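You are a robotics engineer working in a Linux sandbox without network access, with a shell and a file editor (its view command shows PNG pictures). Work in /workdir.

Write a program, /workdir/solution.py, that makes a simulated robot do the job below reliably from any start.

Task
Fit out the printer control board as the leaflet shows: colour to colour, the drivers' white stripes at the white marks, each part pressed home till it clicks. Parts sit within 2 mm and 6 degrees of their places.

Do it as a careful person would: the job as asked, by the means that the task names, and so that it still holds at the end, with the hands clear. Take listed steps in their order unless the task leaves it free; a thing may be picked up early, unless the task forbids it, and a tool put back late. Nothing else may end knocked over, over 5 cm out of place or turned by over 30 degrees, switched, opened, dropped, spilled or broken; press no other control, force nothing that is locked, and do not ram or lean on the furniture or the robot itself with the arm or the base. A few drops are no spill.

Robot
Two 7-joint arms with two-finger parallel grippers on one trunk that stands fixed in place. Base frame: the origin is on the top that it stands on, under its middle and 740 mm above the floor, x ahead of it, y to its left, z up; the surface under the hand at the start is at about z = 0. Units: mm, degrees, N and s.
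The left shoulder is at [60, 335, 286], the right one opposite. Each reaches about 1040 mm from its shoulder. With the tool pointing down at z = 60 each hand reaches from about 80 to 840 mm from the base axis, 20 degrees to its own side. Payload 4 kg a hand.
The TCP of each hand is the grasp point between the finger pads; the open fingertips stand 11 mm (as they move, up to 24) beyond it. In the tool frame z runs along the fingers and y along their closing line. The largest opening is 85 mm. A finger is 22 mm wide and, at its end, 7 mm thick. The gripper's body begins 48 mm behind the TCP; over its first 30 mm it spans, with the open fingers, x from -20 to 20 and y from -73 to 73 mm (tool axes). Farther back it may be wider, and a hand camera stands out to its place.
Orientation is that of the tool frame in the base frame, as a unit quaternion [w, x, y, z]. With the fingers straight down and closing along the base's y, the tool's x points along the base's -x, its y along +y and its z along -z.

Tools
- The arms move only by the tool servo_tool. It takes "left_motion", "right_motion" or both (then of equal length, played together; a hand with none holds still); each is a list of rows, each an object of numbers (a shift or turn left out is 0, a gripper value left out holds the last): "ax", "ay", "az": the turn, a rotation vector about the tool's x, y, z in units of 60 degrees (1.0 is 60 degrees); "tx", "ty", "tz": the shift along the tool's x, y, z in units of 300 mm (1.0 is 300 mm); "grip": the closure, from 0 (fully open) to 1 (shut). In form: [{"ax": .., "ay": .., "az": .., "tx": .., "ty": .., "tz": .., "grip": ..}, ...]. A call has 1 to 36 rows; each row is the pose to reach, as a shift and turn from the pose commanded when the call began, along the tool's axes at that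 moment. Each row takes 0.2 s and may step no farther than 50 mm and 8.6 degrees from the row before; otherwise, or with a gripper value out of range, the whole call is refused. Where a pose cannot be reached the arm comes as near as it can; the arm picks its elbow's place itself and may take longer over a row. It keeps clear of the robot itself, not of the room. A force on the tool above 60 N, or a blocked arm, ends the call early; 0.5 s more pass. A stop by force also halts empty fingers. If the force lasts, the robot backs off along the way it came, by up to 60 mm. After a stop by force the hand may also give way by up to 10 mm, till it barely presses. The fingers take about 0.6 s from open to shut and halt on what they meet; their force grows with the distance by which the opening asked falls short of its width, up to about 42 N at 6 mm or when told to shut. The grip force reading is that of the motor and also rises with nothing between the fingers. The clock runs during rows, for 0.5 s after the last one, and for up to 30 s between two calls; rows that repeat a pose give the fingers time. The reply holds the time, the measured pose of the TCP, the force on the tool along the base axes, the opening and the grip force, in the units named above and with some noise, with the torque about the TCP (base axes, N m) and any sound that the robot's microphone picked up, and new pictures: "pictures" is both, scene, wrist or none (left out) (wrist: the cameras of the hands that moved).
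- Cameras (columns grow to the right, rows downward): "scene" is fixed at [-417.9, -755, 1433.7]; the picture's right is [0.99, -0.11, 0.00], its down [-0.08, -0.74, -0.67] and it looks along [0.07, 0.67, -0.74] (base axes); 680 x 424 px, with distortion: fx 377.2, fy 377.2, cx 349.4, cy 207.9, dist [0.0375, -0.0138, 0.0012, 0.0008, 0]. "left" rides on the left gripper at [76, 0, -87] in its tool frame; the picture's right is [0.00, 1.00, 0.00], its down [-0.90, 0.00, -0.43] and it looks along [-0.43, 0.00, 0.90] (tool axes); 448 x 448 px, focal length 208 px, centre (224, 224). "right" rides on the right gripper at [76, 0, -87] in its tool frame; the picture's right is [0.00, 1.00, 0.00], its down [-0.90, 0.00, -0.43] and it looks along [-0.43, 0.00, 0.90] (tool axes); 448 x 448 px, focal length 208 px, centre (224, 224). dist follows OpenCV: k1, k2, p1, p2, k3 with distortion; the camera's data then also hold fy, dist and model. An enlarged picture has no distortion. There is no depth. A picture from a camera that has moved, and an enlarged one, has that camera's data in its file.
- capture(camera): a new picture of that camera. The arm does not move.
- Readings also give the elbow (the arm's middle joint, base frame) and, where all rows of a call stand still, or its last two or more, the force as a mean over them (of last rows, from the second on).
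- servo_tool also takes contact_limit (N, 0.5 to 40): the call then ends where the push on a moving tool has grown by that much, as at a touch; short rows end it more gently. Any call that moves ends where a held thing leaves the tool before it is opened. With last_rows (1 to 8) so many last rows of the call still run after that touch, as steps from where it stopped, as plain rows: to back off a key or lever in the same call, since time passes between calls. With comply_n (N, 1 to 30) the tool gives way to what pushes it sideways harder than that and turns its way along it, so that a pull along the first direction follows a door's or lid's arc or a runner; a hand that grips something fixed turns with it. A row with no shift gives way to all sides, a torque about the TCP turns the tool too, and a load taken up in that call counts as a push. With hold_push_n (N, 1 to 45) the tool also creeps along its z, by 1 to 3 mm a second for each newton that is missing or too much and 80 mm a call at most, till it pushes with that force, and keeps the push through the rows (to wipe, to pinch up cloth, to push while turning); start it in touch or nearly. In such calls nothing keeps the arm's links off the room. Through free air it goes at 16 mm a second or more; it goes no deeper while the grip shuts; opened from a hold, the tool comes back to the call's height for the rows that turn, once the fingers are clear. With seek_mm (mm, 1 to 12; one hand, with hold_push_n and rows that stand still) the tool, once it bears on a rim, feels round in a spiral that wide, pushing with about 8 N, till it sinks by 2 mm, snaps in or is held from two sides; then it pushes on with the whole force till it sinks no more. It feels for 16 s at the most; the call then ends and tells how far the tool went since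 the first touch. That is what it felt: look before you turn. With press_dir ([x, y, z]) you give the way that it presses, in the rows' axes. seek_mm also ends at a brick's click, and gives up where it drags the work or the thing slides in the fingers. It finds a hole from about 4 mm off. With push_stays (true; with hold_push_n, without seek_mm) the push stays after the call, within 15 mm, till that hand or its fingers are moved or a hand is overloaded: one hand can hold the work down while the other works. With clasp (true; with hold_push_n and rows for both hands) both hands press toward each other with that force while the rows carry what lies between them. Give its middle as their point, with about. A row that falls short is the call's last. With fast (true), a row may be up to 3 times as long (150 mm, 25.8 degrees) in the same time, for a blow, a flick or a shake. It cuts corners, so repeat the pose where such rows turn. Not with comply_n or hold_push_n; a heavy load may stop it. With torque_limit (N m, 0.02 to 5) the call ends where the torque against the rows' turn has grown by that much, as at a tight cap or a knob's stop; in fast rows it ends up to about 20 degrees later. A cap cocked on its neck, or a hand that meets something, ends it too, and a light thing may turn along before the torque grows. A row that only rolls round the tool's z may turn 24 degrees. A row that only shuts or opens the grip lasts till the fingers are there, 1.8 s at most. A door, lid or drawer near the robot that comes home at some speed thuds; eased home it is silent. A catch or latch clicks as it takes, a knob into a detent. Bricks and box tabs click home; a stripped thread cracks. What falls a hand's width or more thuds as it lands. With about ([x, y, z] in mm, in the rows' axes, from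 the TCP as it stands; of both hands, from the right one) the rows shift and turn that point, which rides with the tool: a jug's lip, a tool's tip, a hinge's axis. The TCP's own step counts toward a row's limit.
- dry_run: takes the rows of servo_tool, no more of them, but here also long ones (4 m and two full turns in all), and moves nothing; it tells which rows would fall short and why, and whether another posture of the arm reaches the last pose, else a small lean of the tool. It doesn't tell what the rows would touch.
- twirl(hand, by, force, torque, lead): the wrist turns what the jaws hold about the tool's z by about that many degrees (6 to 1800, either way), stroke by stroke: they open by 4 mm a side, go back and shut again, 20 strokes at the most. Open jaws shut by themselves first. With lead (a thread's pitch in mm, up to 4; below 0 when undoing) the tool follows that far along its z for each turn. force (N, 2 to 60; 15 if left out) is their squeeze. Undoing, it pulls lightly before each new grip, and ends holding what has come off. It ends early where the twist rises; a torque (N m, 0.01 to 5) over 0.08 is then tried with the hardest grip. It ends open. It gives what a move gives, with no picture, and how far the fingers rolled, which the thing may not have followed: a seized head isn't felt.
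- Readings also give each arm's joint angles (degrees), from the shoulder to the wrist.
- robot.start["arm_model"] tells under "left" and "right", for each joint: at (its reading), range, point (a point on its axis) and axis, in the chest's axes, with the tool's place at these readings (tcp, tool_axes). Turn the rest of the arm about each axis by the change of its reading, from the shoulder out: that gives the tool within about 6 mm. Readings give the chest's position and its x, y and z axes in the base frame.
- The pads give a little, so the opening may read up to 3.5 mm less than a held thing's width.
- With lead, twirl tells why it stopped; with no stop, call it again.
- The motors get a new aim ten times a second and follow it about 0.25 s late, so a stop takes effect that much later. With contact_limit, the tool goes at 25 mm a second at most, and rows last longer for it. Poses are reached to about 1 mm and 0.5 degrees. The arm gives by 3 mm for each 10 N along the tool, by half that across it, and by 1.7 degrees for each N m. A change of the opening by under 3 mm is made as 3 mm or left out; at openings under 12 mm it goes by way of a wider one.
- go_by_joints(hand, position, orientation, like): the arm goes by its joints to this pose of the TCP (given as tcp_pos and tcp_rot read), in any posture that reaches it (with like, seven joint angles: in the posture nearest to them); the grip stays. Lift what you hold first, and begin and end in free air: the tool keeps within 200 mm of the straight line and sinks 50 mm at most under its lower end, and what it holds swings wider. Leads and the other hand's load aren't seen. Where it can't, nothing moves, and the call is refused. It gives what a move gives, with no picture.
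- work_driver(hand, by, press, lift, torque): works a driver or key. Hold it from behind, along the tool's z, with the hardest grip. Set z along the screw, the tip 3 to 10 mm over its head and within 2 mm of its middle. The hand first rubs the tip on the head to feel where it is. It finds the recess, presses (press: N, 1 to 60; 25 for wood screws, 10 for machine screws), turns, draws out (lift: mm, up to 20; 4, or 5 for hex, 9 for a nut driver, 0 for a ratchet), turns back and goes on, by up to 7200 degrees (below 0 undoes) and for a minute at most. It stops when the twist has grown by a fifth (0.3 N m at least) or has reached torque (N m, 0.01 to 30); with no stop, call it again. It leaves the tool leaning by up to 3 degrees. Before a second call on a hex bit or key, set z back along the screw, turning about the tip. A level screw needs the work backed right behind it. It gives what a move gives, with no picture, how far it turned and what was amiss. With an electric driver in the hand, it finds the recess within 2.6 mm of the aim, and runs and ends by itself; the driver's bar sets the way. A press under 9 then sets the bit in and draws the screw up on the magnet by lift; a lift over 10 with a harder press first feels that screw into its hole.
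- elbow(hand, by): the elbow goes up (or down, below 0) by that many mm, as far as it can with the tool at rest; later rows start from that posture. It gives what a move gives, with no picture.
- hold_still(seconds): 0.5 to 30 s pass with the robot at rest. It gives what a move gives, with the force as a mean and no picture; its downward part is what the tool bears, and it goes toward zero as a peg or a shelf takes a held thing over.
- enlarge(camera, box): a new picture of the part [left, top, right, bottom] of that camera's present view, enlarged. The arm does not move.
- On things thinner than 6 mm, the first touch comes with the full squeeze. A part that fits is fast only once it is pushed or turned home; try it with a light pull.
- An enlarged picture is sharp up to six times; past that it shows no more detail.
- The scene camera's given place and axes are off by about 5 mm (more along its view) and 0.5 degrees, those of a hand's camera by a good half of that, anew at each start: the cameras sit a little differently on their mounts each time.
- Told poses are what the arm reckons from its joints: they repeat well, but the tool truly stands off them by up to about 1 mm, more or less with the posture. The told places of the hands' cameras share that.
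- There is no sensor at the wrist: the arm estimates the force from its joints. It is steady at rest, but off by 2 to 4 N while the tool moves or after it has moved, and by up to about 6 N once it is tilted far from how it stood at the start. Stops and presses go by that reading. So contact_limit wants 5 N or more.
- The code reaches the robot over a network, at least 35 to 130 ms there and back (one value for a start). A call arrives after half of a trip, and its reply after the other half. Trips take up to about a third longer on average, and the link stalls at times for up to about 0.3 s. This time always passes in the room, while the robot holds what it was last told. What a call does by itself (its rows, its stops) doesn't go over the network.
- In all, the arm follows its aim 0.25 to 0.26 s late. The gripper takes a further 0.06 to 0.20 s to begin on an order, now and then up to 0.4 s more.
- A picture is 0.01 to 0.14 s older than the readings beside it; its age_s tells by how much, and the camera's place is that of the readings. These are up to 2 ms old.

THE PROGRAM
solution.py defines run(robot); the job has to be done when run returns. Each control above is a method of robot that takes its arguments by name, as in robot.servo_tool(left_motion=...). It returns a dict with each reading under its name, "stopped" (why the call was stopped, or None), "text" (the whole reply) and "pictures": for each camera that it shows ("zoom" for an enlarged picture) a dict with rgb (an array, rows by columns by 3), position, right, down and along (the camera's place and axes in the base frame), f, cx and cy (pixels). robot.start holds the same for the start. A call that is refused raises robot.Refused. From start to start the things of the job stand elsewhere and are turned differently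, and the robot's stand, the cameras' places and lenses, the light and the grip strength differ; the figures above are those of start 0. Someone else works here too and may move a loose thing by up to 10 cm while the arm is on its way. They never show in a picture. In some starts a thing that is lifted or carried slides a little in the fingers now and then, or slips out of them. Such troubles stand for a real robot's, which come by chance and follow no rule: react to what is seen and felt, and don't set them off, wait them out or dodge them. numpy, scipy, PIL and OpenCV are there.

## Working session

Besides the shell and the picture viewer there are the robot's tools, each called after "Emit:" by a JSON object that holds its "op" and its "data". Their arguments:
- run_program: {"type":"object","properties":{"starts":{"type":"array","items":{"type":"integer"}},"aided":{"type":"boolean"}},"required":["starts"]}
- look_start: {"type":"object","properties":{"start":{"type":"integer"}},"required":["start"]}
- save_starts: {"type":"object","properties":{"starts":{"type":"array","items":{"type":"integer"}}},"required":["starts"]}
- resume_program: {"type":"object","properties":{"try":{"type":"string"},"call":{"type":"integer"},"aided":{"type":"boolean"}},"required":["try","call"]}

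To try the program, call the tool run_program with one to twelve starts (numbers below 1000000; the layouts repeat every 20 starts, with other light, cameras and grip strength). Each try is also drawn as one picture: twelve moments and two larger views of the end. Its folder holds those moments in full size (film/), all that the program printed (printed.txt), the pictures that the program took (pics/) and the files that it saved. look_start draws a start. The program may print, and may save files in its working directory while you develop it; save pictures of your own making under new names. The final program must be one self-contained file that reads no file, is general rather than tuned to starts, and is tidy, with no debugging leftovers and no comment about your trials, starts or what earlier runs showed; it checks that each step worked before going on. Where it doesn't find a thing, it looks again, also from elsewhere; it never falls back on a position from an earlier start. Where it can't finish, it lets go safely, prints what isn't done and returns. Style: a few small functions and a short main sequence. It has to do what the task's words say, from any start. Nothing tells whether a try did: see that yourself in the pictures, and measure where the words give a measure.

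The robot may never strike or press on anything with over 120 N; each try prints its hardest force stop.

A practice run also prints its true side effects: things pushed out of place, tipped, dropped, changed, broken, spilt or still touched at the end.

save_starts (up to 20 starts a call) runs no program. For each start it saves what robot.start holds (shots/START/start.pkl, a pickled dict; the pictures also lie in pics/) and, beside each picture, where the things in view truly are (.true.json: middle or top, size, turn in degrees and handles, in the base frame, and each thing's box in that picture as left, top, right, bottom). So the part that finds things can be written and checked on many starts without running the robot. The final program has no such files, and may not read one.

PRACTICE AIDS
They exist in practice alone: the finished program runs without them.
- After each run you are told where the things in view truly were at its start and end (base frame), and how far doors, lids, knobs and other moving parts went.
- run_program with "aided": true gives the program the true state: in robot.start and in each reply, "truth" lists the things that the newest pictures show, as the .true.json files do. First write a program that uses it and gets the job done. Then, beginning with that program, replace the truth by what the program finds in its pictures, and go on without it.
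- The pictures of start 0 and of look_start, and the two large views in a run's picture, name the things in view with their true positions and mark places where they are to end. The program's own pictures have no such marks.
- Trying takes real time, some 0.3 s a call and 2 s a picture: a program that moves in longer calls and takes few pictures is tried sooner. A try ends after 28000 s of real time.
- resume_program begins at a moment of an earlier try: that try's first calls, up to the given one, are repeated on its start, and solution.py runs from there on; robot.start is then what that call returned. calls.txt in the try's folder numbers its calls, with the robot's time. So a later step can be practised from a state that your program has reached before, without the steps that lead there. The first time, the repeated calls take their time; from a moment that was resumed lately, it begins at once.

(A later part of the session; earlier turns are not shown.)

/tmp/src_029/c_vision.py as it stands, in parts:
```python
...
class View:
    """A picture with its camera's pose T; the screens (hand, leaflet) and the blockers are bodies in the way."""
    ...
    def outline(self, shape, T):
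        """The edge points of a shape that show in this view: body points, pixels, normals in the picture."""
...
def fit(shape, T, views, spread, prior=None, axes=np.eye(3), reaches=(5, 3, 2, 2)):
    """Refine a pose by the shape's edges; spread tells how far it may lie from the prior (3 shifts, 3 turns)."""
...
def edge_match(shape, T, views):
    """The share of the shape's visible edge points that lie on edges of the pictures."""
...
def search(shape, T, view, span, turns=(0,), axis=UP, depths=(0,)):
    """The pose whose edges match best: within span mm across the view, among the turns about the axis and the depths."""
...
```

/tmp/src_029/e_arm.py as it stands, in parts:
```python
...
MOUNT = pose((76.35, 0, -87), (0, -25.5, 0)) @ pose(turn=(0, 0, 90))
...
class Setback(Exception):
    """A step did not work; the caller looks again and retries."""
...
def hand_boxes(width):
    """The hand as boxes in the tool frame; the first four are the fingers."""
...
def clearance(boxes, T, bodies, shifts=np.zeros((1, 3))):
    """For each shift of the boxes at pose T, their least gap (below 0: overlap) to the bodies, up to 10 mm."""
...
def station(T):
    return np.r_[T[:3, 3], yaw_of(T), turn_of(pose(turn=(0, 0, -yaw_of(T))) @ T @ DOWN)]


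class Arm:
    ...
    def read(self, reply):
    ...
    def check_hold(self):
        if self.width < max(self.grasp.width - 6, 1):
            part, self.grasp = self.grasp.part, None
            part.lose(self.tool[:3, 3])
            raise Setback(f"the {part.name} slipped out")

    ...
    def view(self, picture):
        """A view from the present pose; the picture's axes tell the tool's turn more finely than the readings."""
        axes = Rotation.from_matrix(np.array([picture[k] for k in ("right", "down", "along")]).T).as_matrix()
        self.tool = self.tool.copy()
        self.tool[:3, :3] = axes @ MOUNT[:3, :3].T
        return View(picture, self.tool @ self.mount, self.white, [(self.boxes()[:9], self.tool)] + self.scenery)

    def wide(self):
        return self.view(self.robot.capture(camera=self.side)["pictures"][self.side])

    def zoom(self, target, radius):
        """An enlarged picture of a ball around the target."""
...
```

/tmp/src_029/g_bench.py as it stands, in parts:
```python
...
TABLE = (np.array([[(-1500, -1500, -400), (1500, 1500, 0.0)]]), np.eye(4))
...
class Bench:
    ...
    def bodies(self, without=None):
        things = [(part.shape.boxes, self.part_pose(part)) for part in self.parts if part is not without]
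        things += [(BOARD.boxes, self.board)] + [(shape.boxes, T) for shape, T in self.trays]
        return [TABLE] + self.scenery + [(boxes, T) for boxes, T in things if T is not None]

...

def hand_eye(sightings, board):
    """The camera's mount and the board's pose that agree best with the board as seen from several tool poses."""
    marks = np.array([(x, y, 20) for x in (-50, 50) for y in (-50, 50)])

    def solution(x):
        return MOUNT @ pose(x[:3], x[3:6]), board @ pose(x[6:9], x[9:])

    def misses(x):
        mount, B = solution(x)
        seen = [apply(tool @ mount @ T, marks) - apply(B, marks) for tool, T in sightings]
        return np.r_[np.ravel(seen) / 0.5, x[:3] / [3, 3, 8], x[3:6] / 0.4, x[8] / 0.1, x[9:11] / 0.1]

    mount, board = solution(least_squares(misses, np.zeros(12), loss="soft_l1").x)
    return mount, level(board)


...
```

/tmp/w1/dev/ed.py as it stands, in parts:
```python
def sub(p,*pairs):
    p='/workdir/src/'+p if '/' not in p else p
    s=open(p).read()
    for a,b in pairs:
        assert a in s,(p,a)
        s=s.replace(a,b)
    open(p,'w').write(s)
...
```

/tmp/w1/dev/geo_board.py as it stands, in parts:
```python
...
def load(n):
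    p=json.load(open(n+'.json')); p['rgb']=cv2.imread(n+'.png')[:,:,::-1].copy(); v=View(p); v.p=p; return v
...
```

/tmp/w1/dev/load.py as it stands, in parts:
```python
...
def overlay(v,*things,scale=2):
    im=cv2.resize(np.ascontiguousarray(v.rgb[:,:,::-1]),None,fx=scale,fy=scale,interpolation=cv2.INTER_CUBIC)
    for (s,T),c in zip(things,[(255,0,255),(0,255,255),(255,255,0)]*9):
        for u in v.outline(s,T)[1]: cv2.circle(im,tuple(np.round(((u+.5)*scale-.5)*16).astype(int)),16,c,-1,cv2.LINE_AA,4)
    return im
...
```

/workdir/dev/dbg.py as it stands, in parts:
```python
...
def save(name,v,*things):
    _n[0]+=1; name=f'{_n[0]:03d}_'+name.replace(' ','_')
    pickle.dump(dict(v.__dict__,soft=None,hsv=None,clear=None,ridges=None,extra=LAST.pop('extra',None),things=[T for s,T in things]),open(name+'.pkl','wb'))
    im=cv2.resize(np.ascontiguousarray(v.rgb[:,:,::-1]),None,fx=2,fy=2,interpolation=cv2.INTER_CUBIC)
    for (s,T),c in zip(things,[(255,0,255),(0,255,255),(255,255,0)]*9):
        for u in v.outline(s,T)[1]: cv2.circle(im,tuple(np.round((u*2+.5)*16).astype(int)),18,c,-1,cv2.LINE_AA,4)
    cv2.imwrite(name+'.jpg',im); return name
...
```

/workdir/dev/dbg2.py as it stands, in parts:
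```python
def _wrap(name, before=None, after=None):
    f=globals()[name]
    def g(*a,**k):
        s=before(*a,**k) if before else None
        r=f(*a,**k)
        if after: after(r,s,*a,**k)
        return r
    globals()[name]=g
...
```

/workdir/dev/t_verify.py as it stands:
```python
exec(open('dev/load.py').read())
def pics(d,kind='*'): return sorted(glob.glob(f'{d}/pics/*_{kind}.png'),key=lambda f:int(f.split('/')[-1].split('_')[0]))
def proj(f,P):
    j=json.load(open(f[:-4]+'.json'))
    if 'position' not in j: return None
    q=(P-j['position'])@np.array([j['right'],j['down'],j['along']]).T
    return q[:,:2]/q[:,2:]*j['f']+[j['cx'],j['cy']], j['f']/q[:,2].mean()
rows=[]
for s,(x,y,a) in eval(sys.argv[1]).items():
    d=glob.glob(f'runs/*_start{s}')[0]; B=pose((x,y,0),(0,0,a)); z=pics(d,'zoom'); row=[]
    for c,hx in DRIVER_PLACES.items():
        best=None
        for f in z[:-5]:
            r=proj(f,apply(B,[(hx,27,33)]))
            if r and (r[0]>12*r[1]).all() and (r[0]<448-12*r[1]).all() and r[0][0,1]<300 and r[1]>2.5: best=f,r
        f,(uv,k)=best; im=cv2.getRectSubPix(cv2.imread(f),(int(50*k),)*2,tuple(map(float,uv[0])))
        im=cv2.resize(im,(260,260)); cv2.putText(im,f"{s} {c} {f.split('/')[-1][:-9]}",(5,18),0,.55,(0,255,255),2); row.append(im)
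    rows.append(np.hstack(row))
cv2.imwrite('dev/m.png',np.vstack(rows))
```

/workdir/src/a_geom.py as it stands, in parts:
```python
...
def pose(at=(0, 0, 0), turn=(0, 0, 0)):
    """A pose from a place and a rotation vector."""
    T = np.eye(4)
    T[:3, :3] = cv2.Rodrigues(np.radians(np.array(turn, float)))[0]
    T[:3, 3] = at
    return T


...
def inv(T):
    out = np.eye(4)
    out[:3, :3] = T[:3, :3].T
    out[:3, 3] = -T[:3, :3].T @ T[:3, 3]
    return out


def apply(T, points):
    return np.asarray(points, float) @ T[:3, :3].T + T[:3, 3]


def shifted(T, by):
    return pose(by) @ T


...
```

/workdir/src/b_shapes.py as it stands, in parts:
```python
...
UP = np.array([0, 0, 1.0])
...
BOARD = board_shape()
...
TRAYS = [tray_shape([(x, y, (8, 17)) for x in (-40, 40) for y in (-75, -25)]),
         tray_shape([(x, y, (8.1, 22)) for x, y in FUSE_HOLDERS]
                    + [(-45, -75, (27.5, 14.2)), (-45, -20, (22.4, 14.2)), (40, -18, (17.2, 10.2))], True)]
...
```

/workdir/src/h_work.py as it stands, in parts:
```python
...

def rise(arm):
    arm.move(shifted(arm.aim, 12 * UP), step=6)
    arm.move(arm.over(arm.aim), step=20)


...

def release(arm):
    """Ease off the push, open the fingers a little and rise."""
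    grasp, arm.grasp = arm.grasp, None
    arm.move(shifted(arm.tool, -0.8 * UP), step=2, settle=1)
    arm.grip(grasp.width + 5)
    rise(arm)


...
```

View /workdir/dev/m.png

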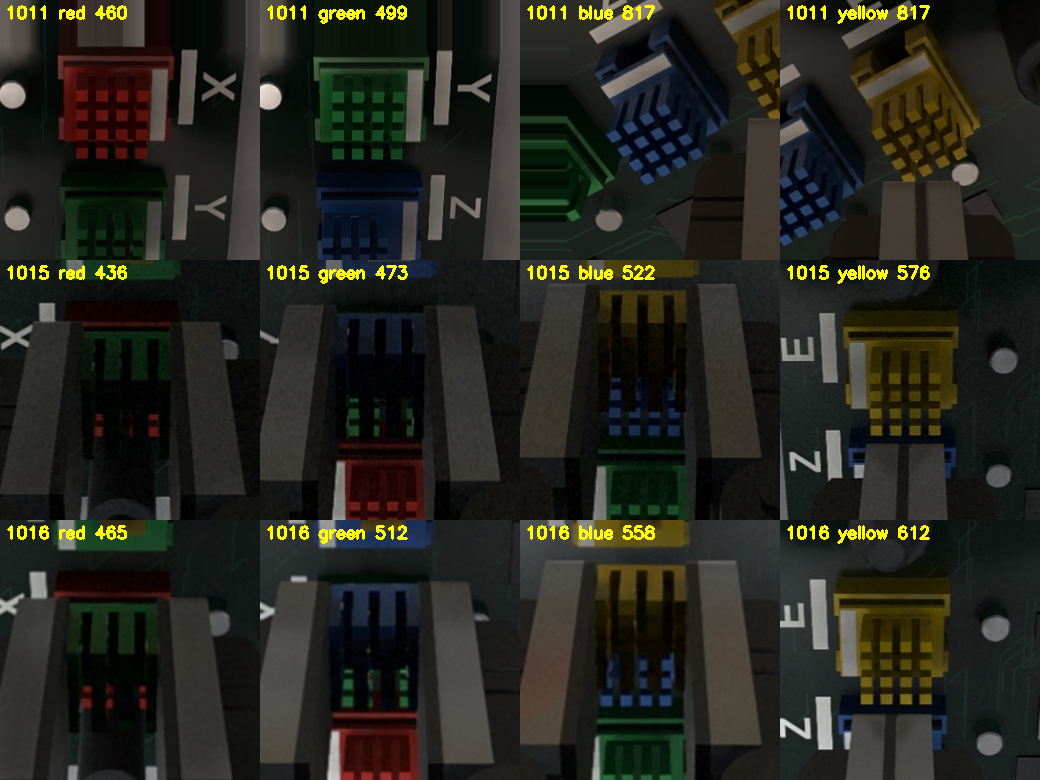

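```bash
cd /workdir; sed -i 's/if r and (r\[0\]>12.*: best=f,r/if r and np.abs(r[0]-224).max()<14 and r[1]>2.5: best=f,r/' dev/t_verify.py; python3 dev/t_verify.py "{1011:(270,36,26),1015:(277,-276,-96),1016:(284,-274,-97)}" || python3 dev/t_verify.py "{1015:(277,-276,-96),1016:(284,-274,-97)}"
cat > dev/t_again.py <<'E'
import glob,cv2,sys,numpy as np
ims=[]; num=lambda f:int(f.split('/')[-1].split('_')[0])
for d in sorted(glob.glob(sys.argv[1])):
    caps=[float(l.split()[1]) for l in open(d+'/calls.txt') if 'capture' in l]
    P=[f for f in sorted(glob.glob(d+'/pics/*.png'),key=num) if num(f)>0]; W=[i for i,f in enumerate(P) if 'zoom' not in f]; assert len(W)==len(caps),(len(W),len(caps))
    last=175
    for t,k in zip(caps,W):
        if t>last+25:
            for f in (P[k-2],P[k-1],P[k],P[k+1]):
                im=cv2.resize(cv2.imread(f),(240,240)); cv2.putText(im,f"{d[-4:]} {t:.0f}s #{num(f)}",(3,14),0,.45,(0,255,255),1); ims.append(im)
        last=max(t,last)
while len(ims)%8: ims.append(ims[0]*0)
cv2.imwrite('/workdir/dev/m2.png',np.vstack([np.hstack(ims[i:i+8]) for i in range(0,len(ims),8)]))
E
timeout 60 python3 dev/t_again.py 'runs/029_start*'
```

```text
Traceback (most recent call last):
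  File "/workdir/dev/t_verify.py", line 16, in <module>
    f,(uv,k)=best; im=cv2.getRectSubPix(cv2.imread(f),(int(50*k),)*2,tuple(map(float,uv[0])))
    ^^^^^^^^
TypeError: cannot unpack non-iterable NoneType object
Traceback (most recent call last):
  File "/workdir/dev/t_verify.py", line 16, in <module>
    f,(uv,k)=best; im=cv2.getRectSubPix(cv2.imread(f),(int(50*k),)*2,tuple(map(float,uv[0])))
    ^^^^^^^^
TypeError: cannot unpack non-iterable NoneType object
```

View /workdir/dev/m.png

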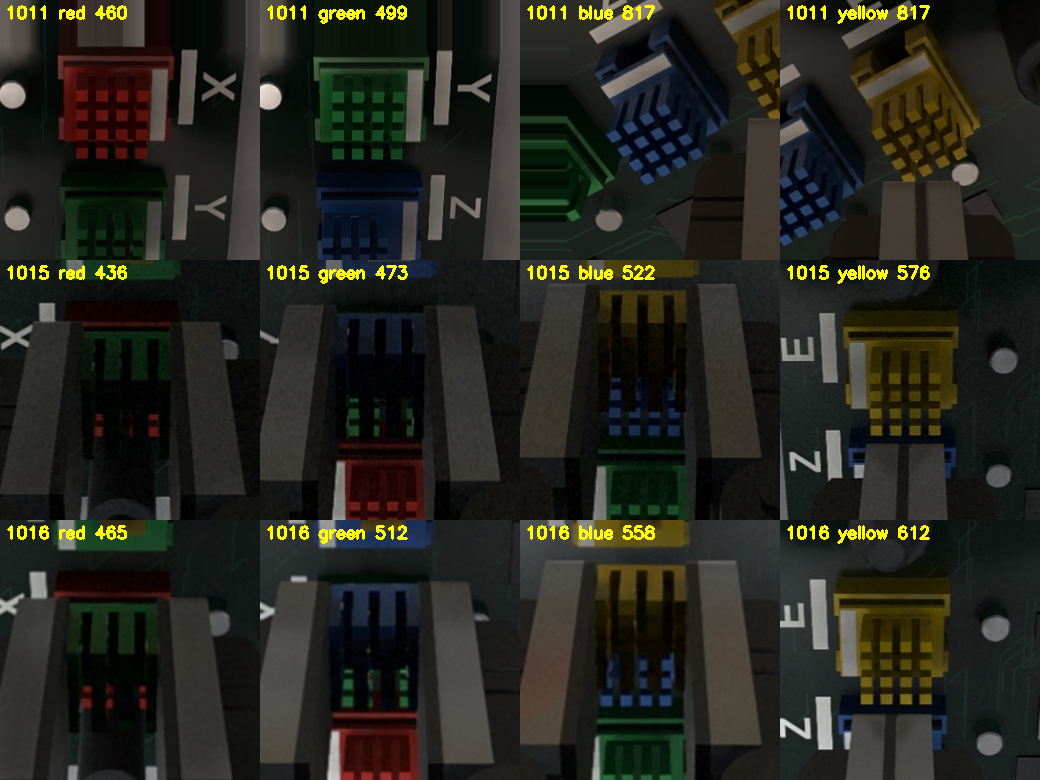

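View /workdir/dev/m2.png

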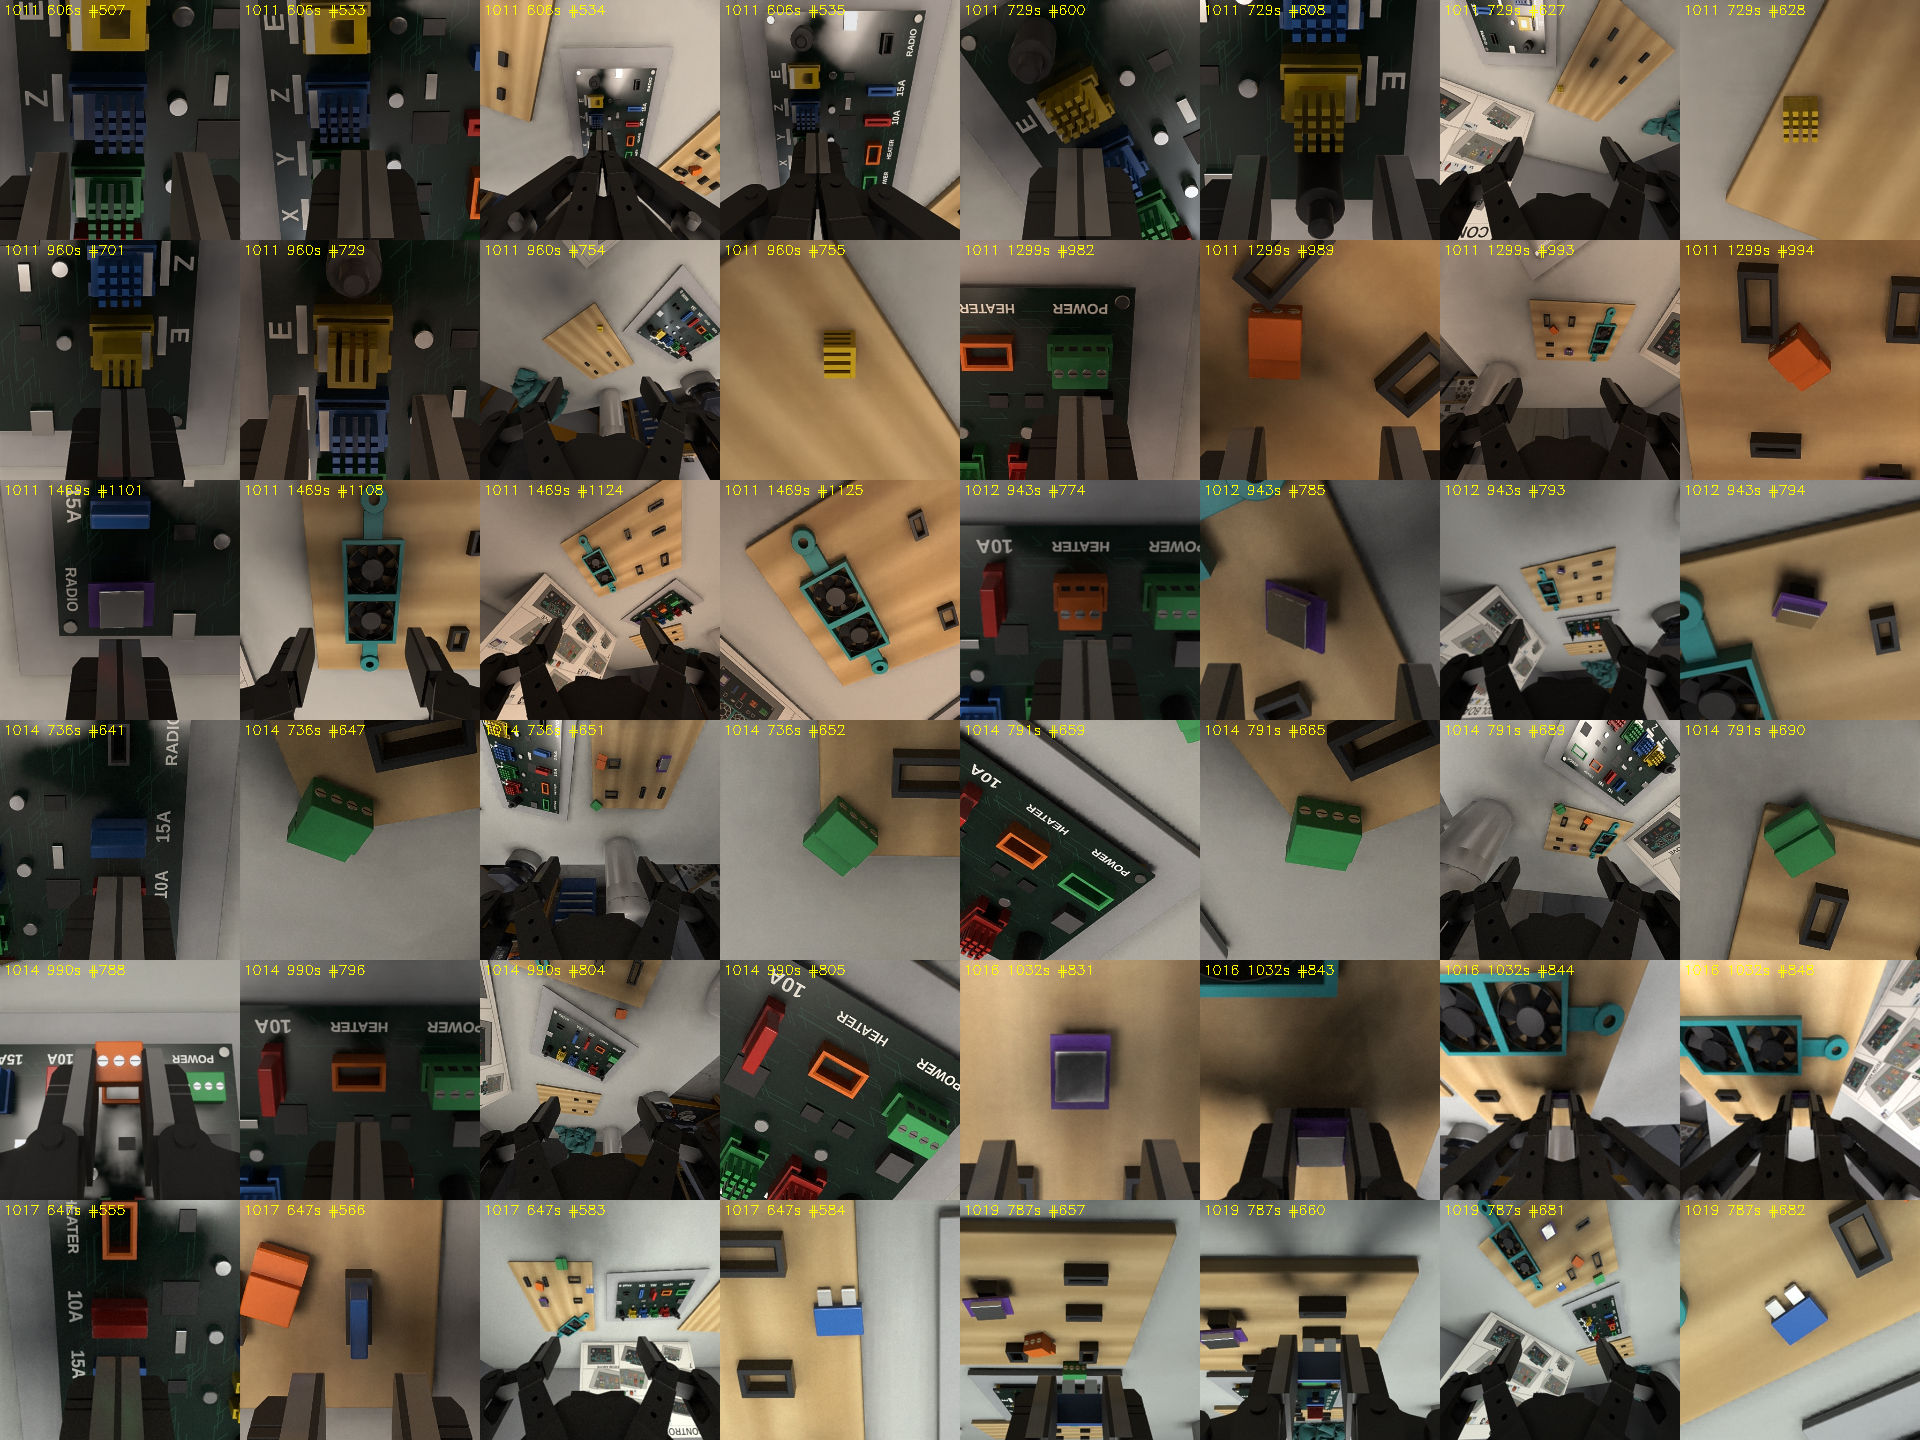

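```bash
cd /workdir; python3 - <<'E'
import glob,json,cv2,numpy as np
num=lambda f:int(f.split('/')[-1].split('_')[0])
for f in sorted(glob.glob('runs/029_start1016/pics/*.json'),key=num):
    if 795<num(f)<900: j=json.load(open(f)); print(f.split('/')[-1],j.get('position'),np.round(j.get('along',0),2))
ims=[]
for f in sorted(glob.glob('runs/029_start1011/pics/*zoom.png'),key=num):
    if 440<num(f)<830:
        im=cv2.resize(cv2.imread(f),(190,190)); im=cv2.convertScaleAbs(im,alpha=1.5); cv2.putText(im,f"#{num(f)}",(3,14),0,.5,(0,255,255),1); ims.append(im)
while len(ims)%8: ims.append(ims[0]*0)
cv2.imwrite('/workdir/dev/m2.png',np.vstack([np.hstack(ims[i:i+8]) for i in range(0,len(ims),8)]))
E
awk '$2>985 && $2<1050 {printf "%s:%s ", $2, substr($4,1,5)}' runs/029_start1016/calls.txt
```

```text
798_zoom.json [333.8, -252.1, 187.8] [-0.43  0.05 -0.9 ]
801_zoom.json [335.7, -251.9, 146.4] [-0.44  0.05 -0.9 ]
821_zoom.json [333.7, -251.7, 179.5] [-0.43  0.05 -0.9 ]
831_zoom.json [365.9, -533.3, 178.9] [-0.43 -0.   -0.9 ]
843_zoom.json [352.7, -346.8, 151.3] [-0.71  0.09 -0.7 ]
844_right.json [352.7, -346.8, 151.2] [-0.71  0.09 -0.7 ]
848_right.json [255.4, -168.4, 388.1] [ 0.12 -0.41 -0.9 ]
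852_right.json [388.9, -302.2, 388.0] [-0.42  0.11 -0.9 ]
856_right.json [256.5, -167.9, 388.0] [ 0.11 -0.42 -0.9 ]
868_right.json [291.9, -671.3, 248.4] [ 0.    0.71 -0.7 ]
869_zoom.json [291.9, -671.3, 248.3] [ 0.    0.71 -0.7 ]
870_zoom.json [291.9, -671.3, 248.2] [ 0.    0.71 -0.7 ]
874_right.json [428.9, -536.4, 247.7] [-0.71  0.   -0.7 ]
875_zoom.json [428.9, -536.4, 247.7] [-0.71  0.   -0.7 ]
876_zoom.json [428.9, -536.5, 247.7] [-0.71  0.   -0.7 ]
883_zoom.json [292.9, -456.7, 165.8] [ 0.   -0.43 -0.9 ]
896_zoom.json [247.8, -321.1, 217.1] [-0.03 -0.25 -0.97]
899_zoom.json [247.4, -320.9, 171.1] [-0.03 -0.25 -0.97]
986.0:servo 987.0:servo 988.0:servo 989.1:servo 990.1:servo 991.1:servo 992.1:servo 993.2:servo 994.2:servo 995.2:servo 996.3:servo 998.1:servo 999.3:servo 1000.4:servo 1001.4:servo 1001.5:dry_r 1001.6:dry_r 1003.2:servo 1003.4:enlar 1005.9:servo 1009.6:go_by 1009.7:dry_r 1009.9:dry_r 1010.0:dry_r 1010.8:servo 1013.6:go_by 1013.8:dry_r 1016.2:servo 1016.3:enlar 1017.3:dry_r 1019.2:servo 1022.0:servo 1024.0:servo 1025.0:servo 1026.3:servo 1027.3:servo 1028.5:servo 1028.7:dry_r 1030.9:servo 1031.0:enlar 1031.5:captu 1032.0:dry_r 1032.1:dry_r 1036.3:servo 1036.5:captu 1036.8:dry_r 1037.0:dry_r 1041.2:servo 1041.3:captu 1041.7:dry_r 1041.8:dry_r 1046.1:servo 1046.2:captu 1046.6:dry_r 
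```

View /workdir/dev/m2.png

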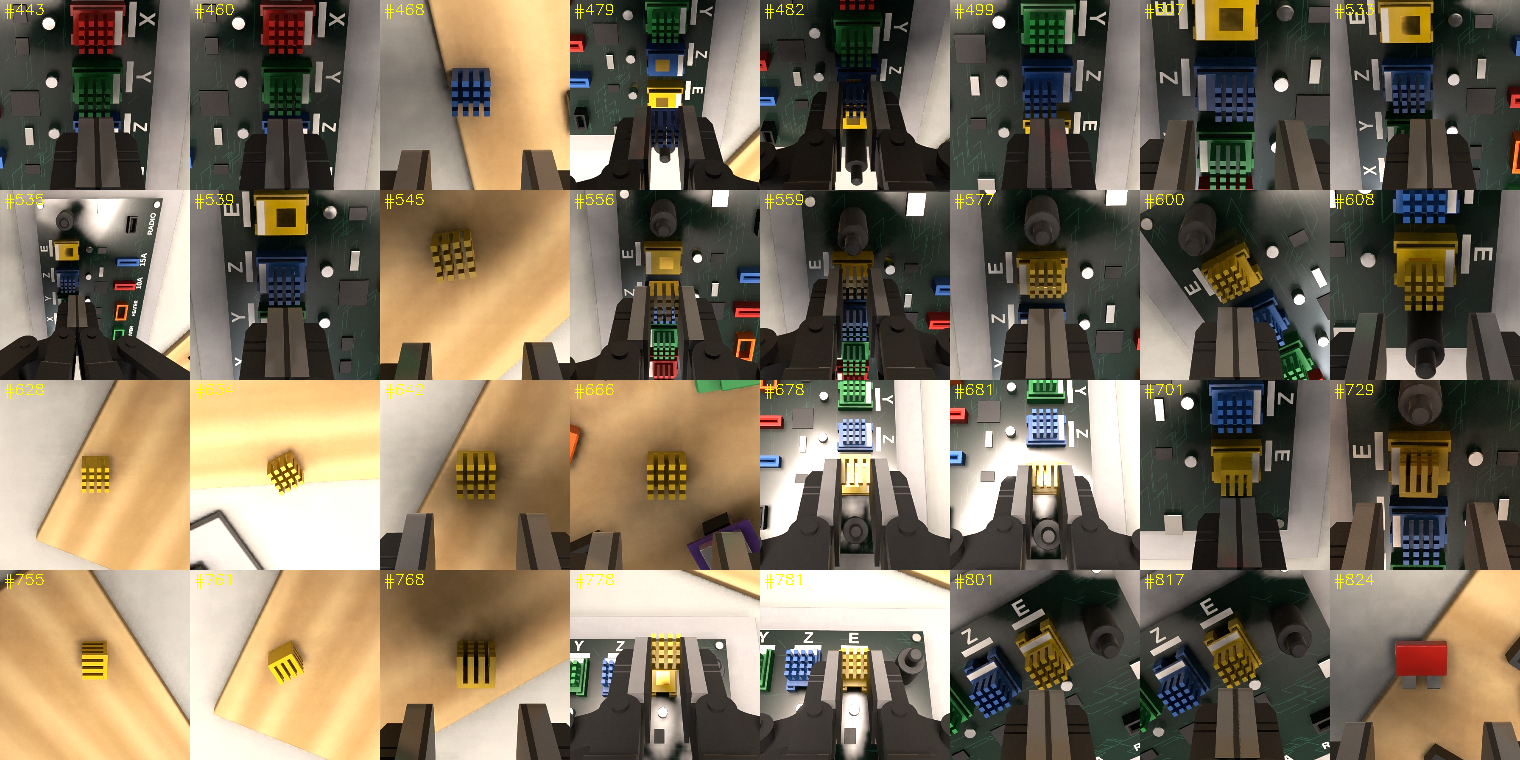

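```bash
cd /workdir; grep -h "MOVED.*board" runs/02[3-8]*/log.txt | python3 -c "
import sys,re
for l in sys.stdin:
    v=re.findall(r'\[([^\]]*)\] (\S+) (\S+)',l)
    if abs(eval(v[1][0])[2]-eval(v[0][0])[2])>2 or float(v[1][2])>2: print(l[:170].strip())
"; python3 - <<'E'
exec(open('dev/ed.py').read())
sub('src/h_work.py',("""            rise(arm)
            return arm.check_hold()
""","""            rise(arm)
            return check_lift(bench, arm)
"""),
('''def release(arm):''','''def check_lift(bench, arm):
    """The part is to be in the fingers, and the tray or board in which it stuck is to have stayed on the table."""
    arm.check_hold()
    part = arm.grasp.part
    for shape, T in bench.trays + [(BOARD, bench.board)]:
        if clearance(part.shape.boxes, arm.grasp.start, [(shape.boxes, T)])[0] < -2 and not stands_at(bench, shape, T, arm.wide()):
            raise Setback(f"the {part.name} is jammed in its holder")


def release(arm):'''))
sub('src/g_bench.py',('''def hand_eye(''','''def stands_at(bench, shape, T, view):
    """Does the view show this tray or board flat on the table, about at T?"""
    view.blockers = [body for body in bench.bodies() if body[0] is not shape.boxes and body is not TABLE]
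    return edge_match(shape, fit(shape, search(shape, T, view, 10), [view], (3, 3, 0.5, 0.3, 0.3, 2)), [view]) > 0.3


def hand_eye('''))
E
cat >> dev/dbg2.py <<'E'
def _sa(r,s,b,shape,T,v):
    m=[edge_match(shape,fit(shape,search(shape,shifted(T,z*UP),v,10),[v],(3,3,.5,.3,.3,2)),[v]) for z in (0,20,45)]
    log('  STANDS',r,save('stands',v,(shape,T)),'board' if shape is BOARD else 'tray',np.round(m,2),'points',len(v.outline(shape,T)[0]))
_wrap('stands_at',None,_sa)
E
cat > dev/t_hung.py <<'E'
exec(open('dev/load.py').read())
j=json.load(open('runs/029_start1016/pics/844_right.json')); j['rgb']=cv2.imread('runs/029_start1016/pics/844_right.png')[:,:,::-1]
C=np.eye(4); C[:3,:3]=Rotation.from_matrix(np.array([j[k] for k in('right','down','along')]).T).as_matrix(); C[:3,3]=j['position']
tool=C@inv(MOUNT); print(station(tool)); v=View(j,C,np.ones(3),[(hand_boxes(18)[:9],tool)])
tip=apply(tool,(0,0,20)); sh=TRAYS[1]; ims=[]
for a in (-97,):
  for z in (0,tip[2]-21):
    T=pose((*tip[:2],z),(0,0,a))@pose((-40,18,0))
    F=fit(sh,search(sh,T,v,10),[v],(3,3,.5,.3,.3,2)); print(z,edge_match(sh,F,[v]),len(v.outline(sh,T)[0])); ims.append(overlay(v,(sh,F),scale=1.5))
cv2.imwrite('dev/m.png',np.hstack(ims))
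E
sed -i 's/scale=1.5/scale=1/' dev/t_hung.py; python3 dev/t_hung.py
```

```text
MOVED printer control board [295.0, 30.0, 25.0] -90.0 0 -> [294.0, 31.0, 28.0] -90.0 1 t 1050.7 1052.3
MOVED printer control board [294.0, 31.0, 28.0] -90.0 1 -> [295.0, 31.0, 32.0] -90.0 4 t 1052.3 1054.0
MOVED printer control board [295.0, 31.0, 32.0] -90.0 4 -> [292.0, 26.0, 58.0] -89.0 19 t None 1055.8
MOVED printer control board [292.0, 26.0, 58.0] -89.0 19 -> [293.0, 15.0, 25.0] -89.0 0 t None 1060.5
[ 251.67 -334.73   96.01  173.22   -0.05  -20.25    0.  ]
0 0.1404554053949609 426
56.2453737949418 0.39123146983249063 264
```

View /workdir/dev/m.png

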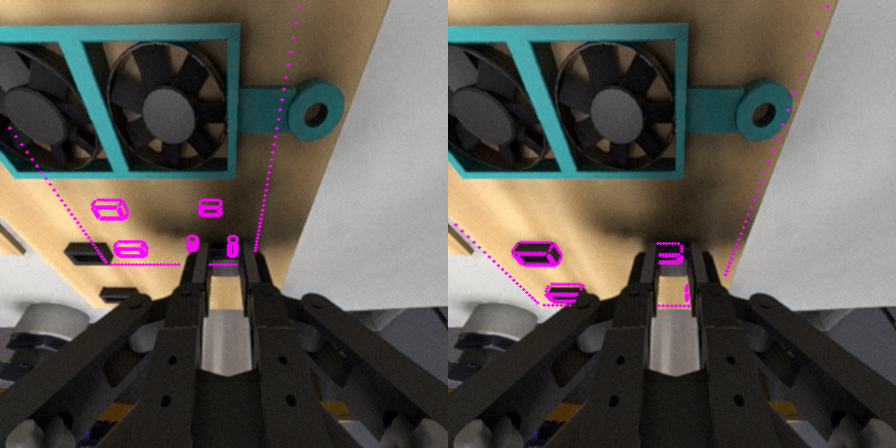

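```bash
cd /workdir && ls && md5sum solution.py runs/029_start1010/solution.py && diff -r src /tmp/src_029; cat build.sh; wc -l src/*
```

```text
build.sh
dev
pics
runs
shots
solution.py
src
start0
7d663da8163e0ab7fb7eb5c89801726e  solution.py
7d663da8163e0ab7fb7eb5c89801726e  runs/029_start1010/solution.py
diff -r src/g_bench.py /tmp/src_029/g_bench.py
141,146d140
< def stands_at(bench, shape, T, view):
<     """Does the view show this tray or board flat on the table, about at T?"""
<     view.blockers = [body for body in bench.bodies() if body[0] is not shape.boxes and body is not TABLE]
<     return edge_match(shape, fit(shape, search(shape, T, view, 10), [view], (3, 3, 0.5, 0.3, 0.3, 2)), [view]) > 0.3
< 
< 
diff -r src/h_work.py /tmp/src_029/h_work.py
84c84
<             return check_lift(bench, arm)
---
>             return arm.check_hold()
88,96d87
< 
< 
< def check_lift(bench, arm):
<     """The part is to be in the fingers, and the tray or board in which it stuck is to have stayed on the table."""
<     arm.check_hold()
<     part = arm.grasp.part
<     for shape, T in bench.trays + [(BOARD, bench.board)]:
<         if clearance(part.shape.boxes, arm.grasp.start, [(shape.boxes, T)])[0] < -2 and not stands_at(bench, shape, T, arm.wide()):
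<             raise Setback(f"the {part.name} is jammed in its holder")
#!/bin/sh
cd /workdir && cat src/[a-z]_*.py "$@" > solution.py && python3 -m py_compile solution.py && rm -rf __pycache__
   58 src/a_geom.py
  225 src/b_shapes.py
  218 src/c_vision.py
  184 src/d_find.py
  280 src/e_arm.py
  189 src/f_grasp.py
  307 src/g_bench.py
  388 src/h_work.py
 1849 total
```

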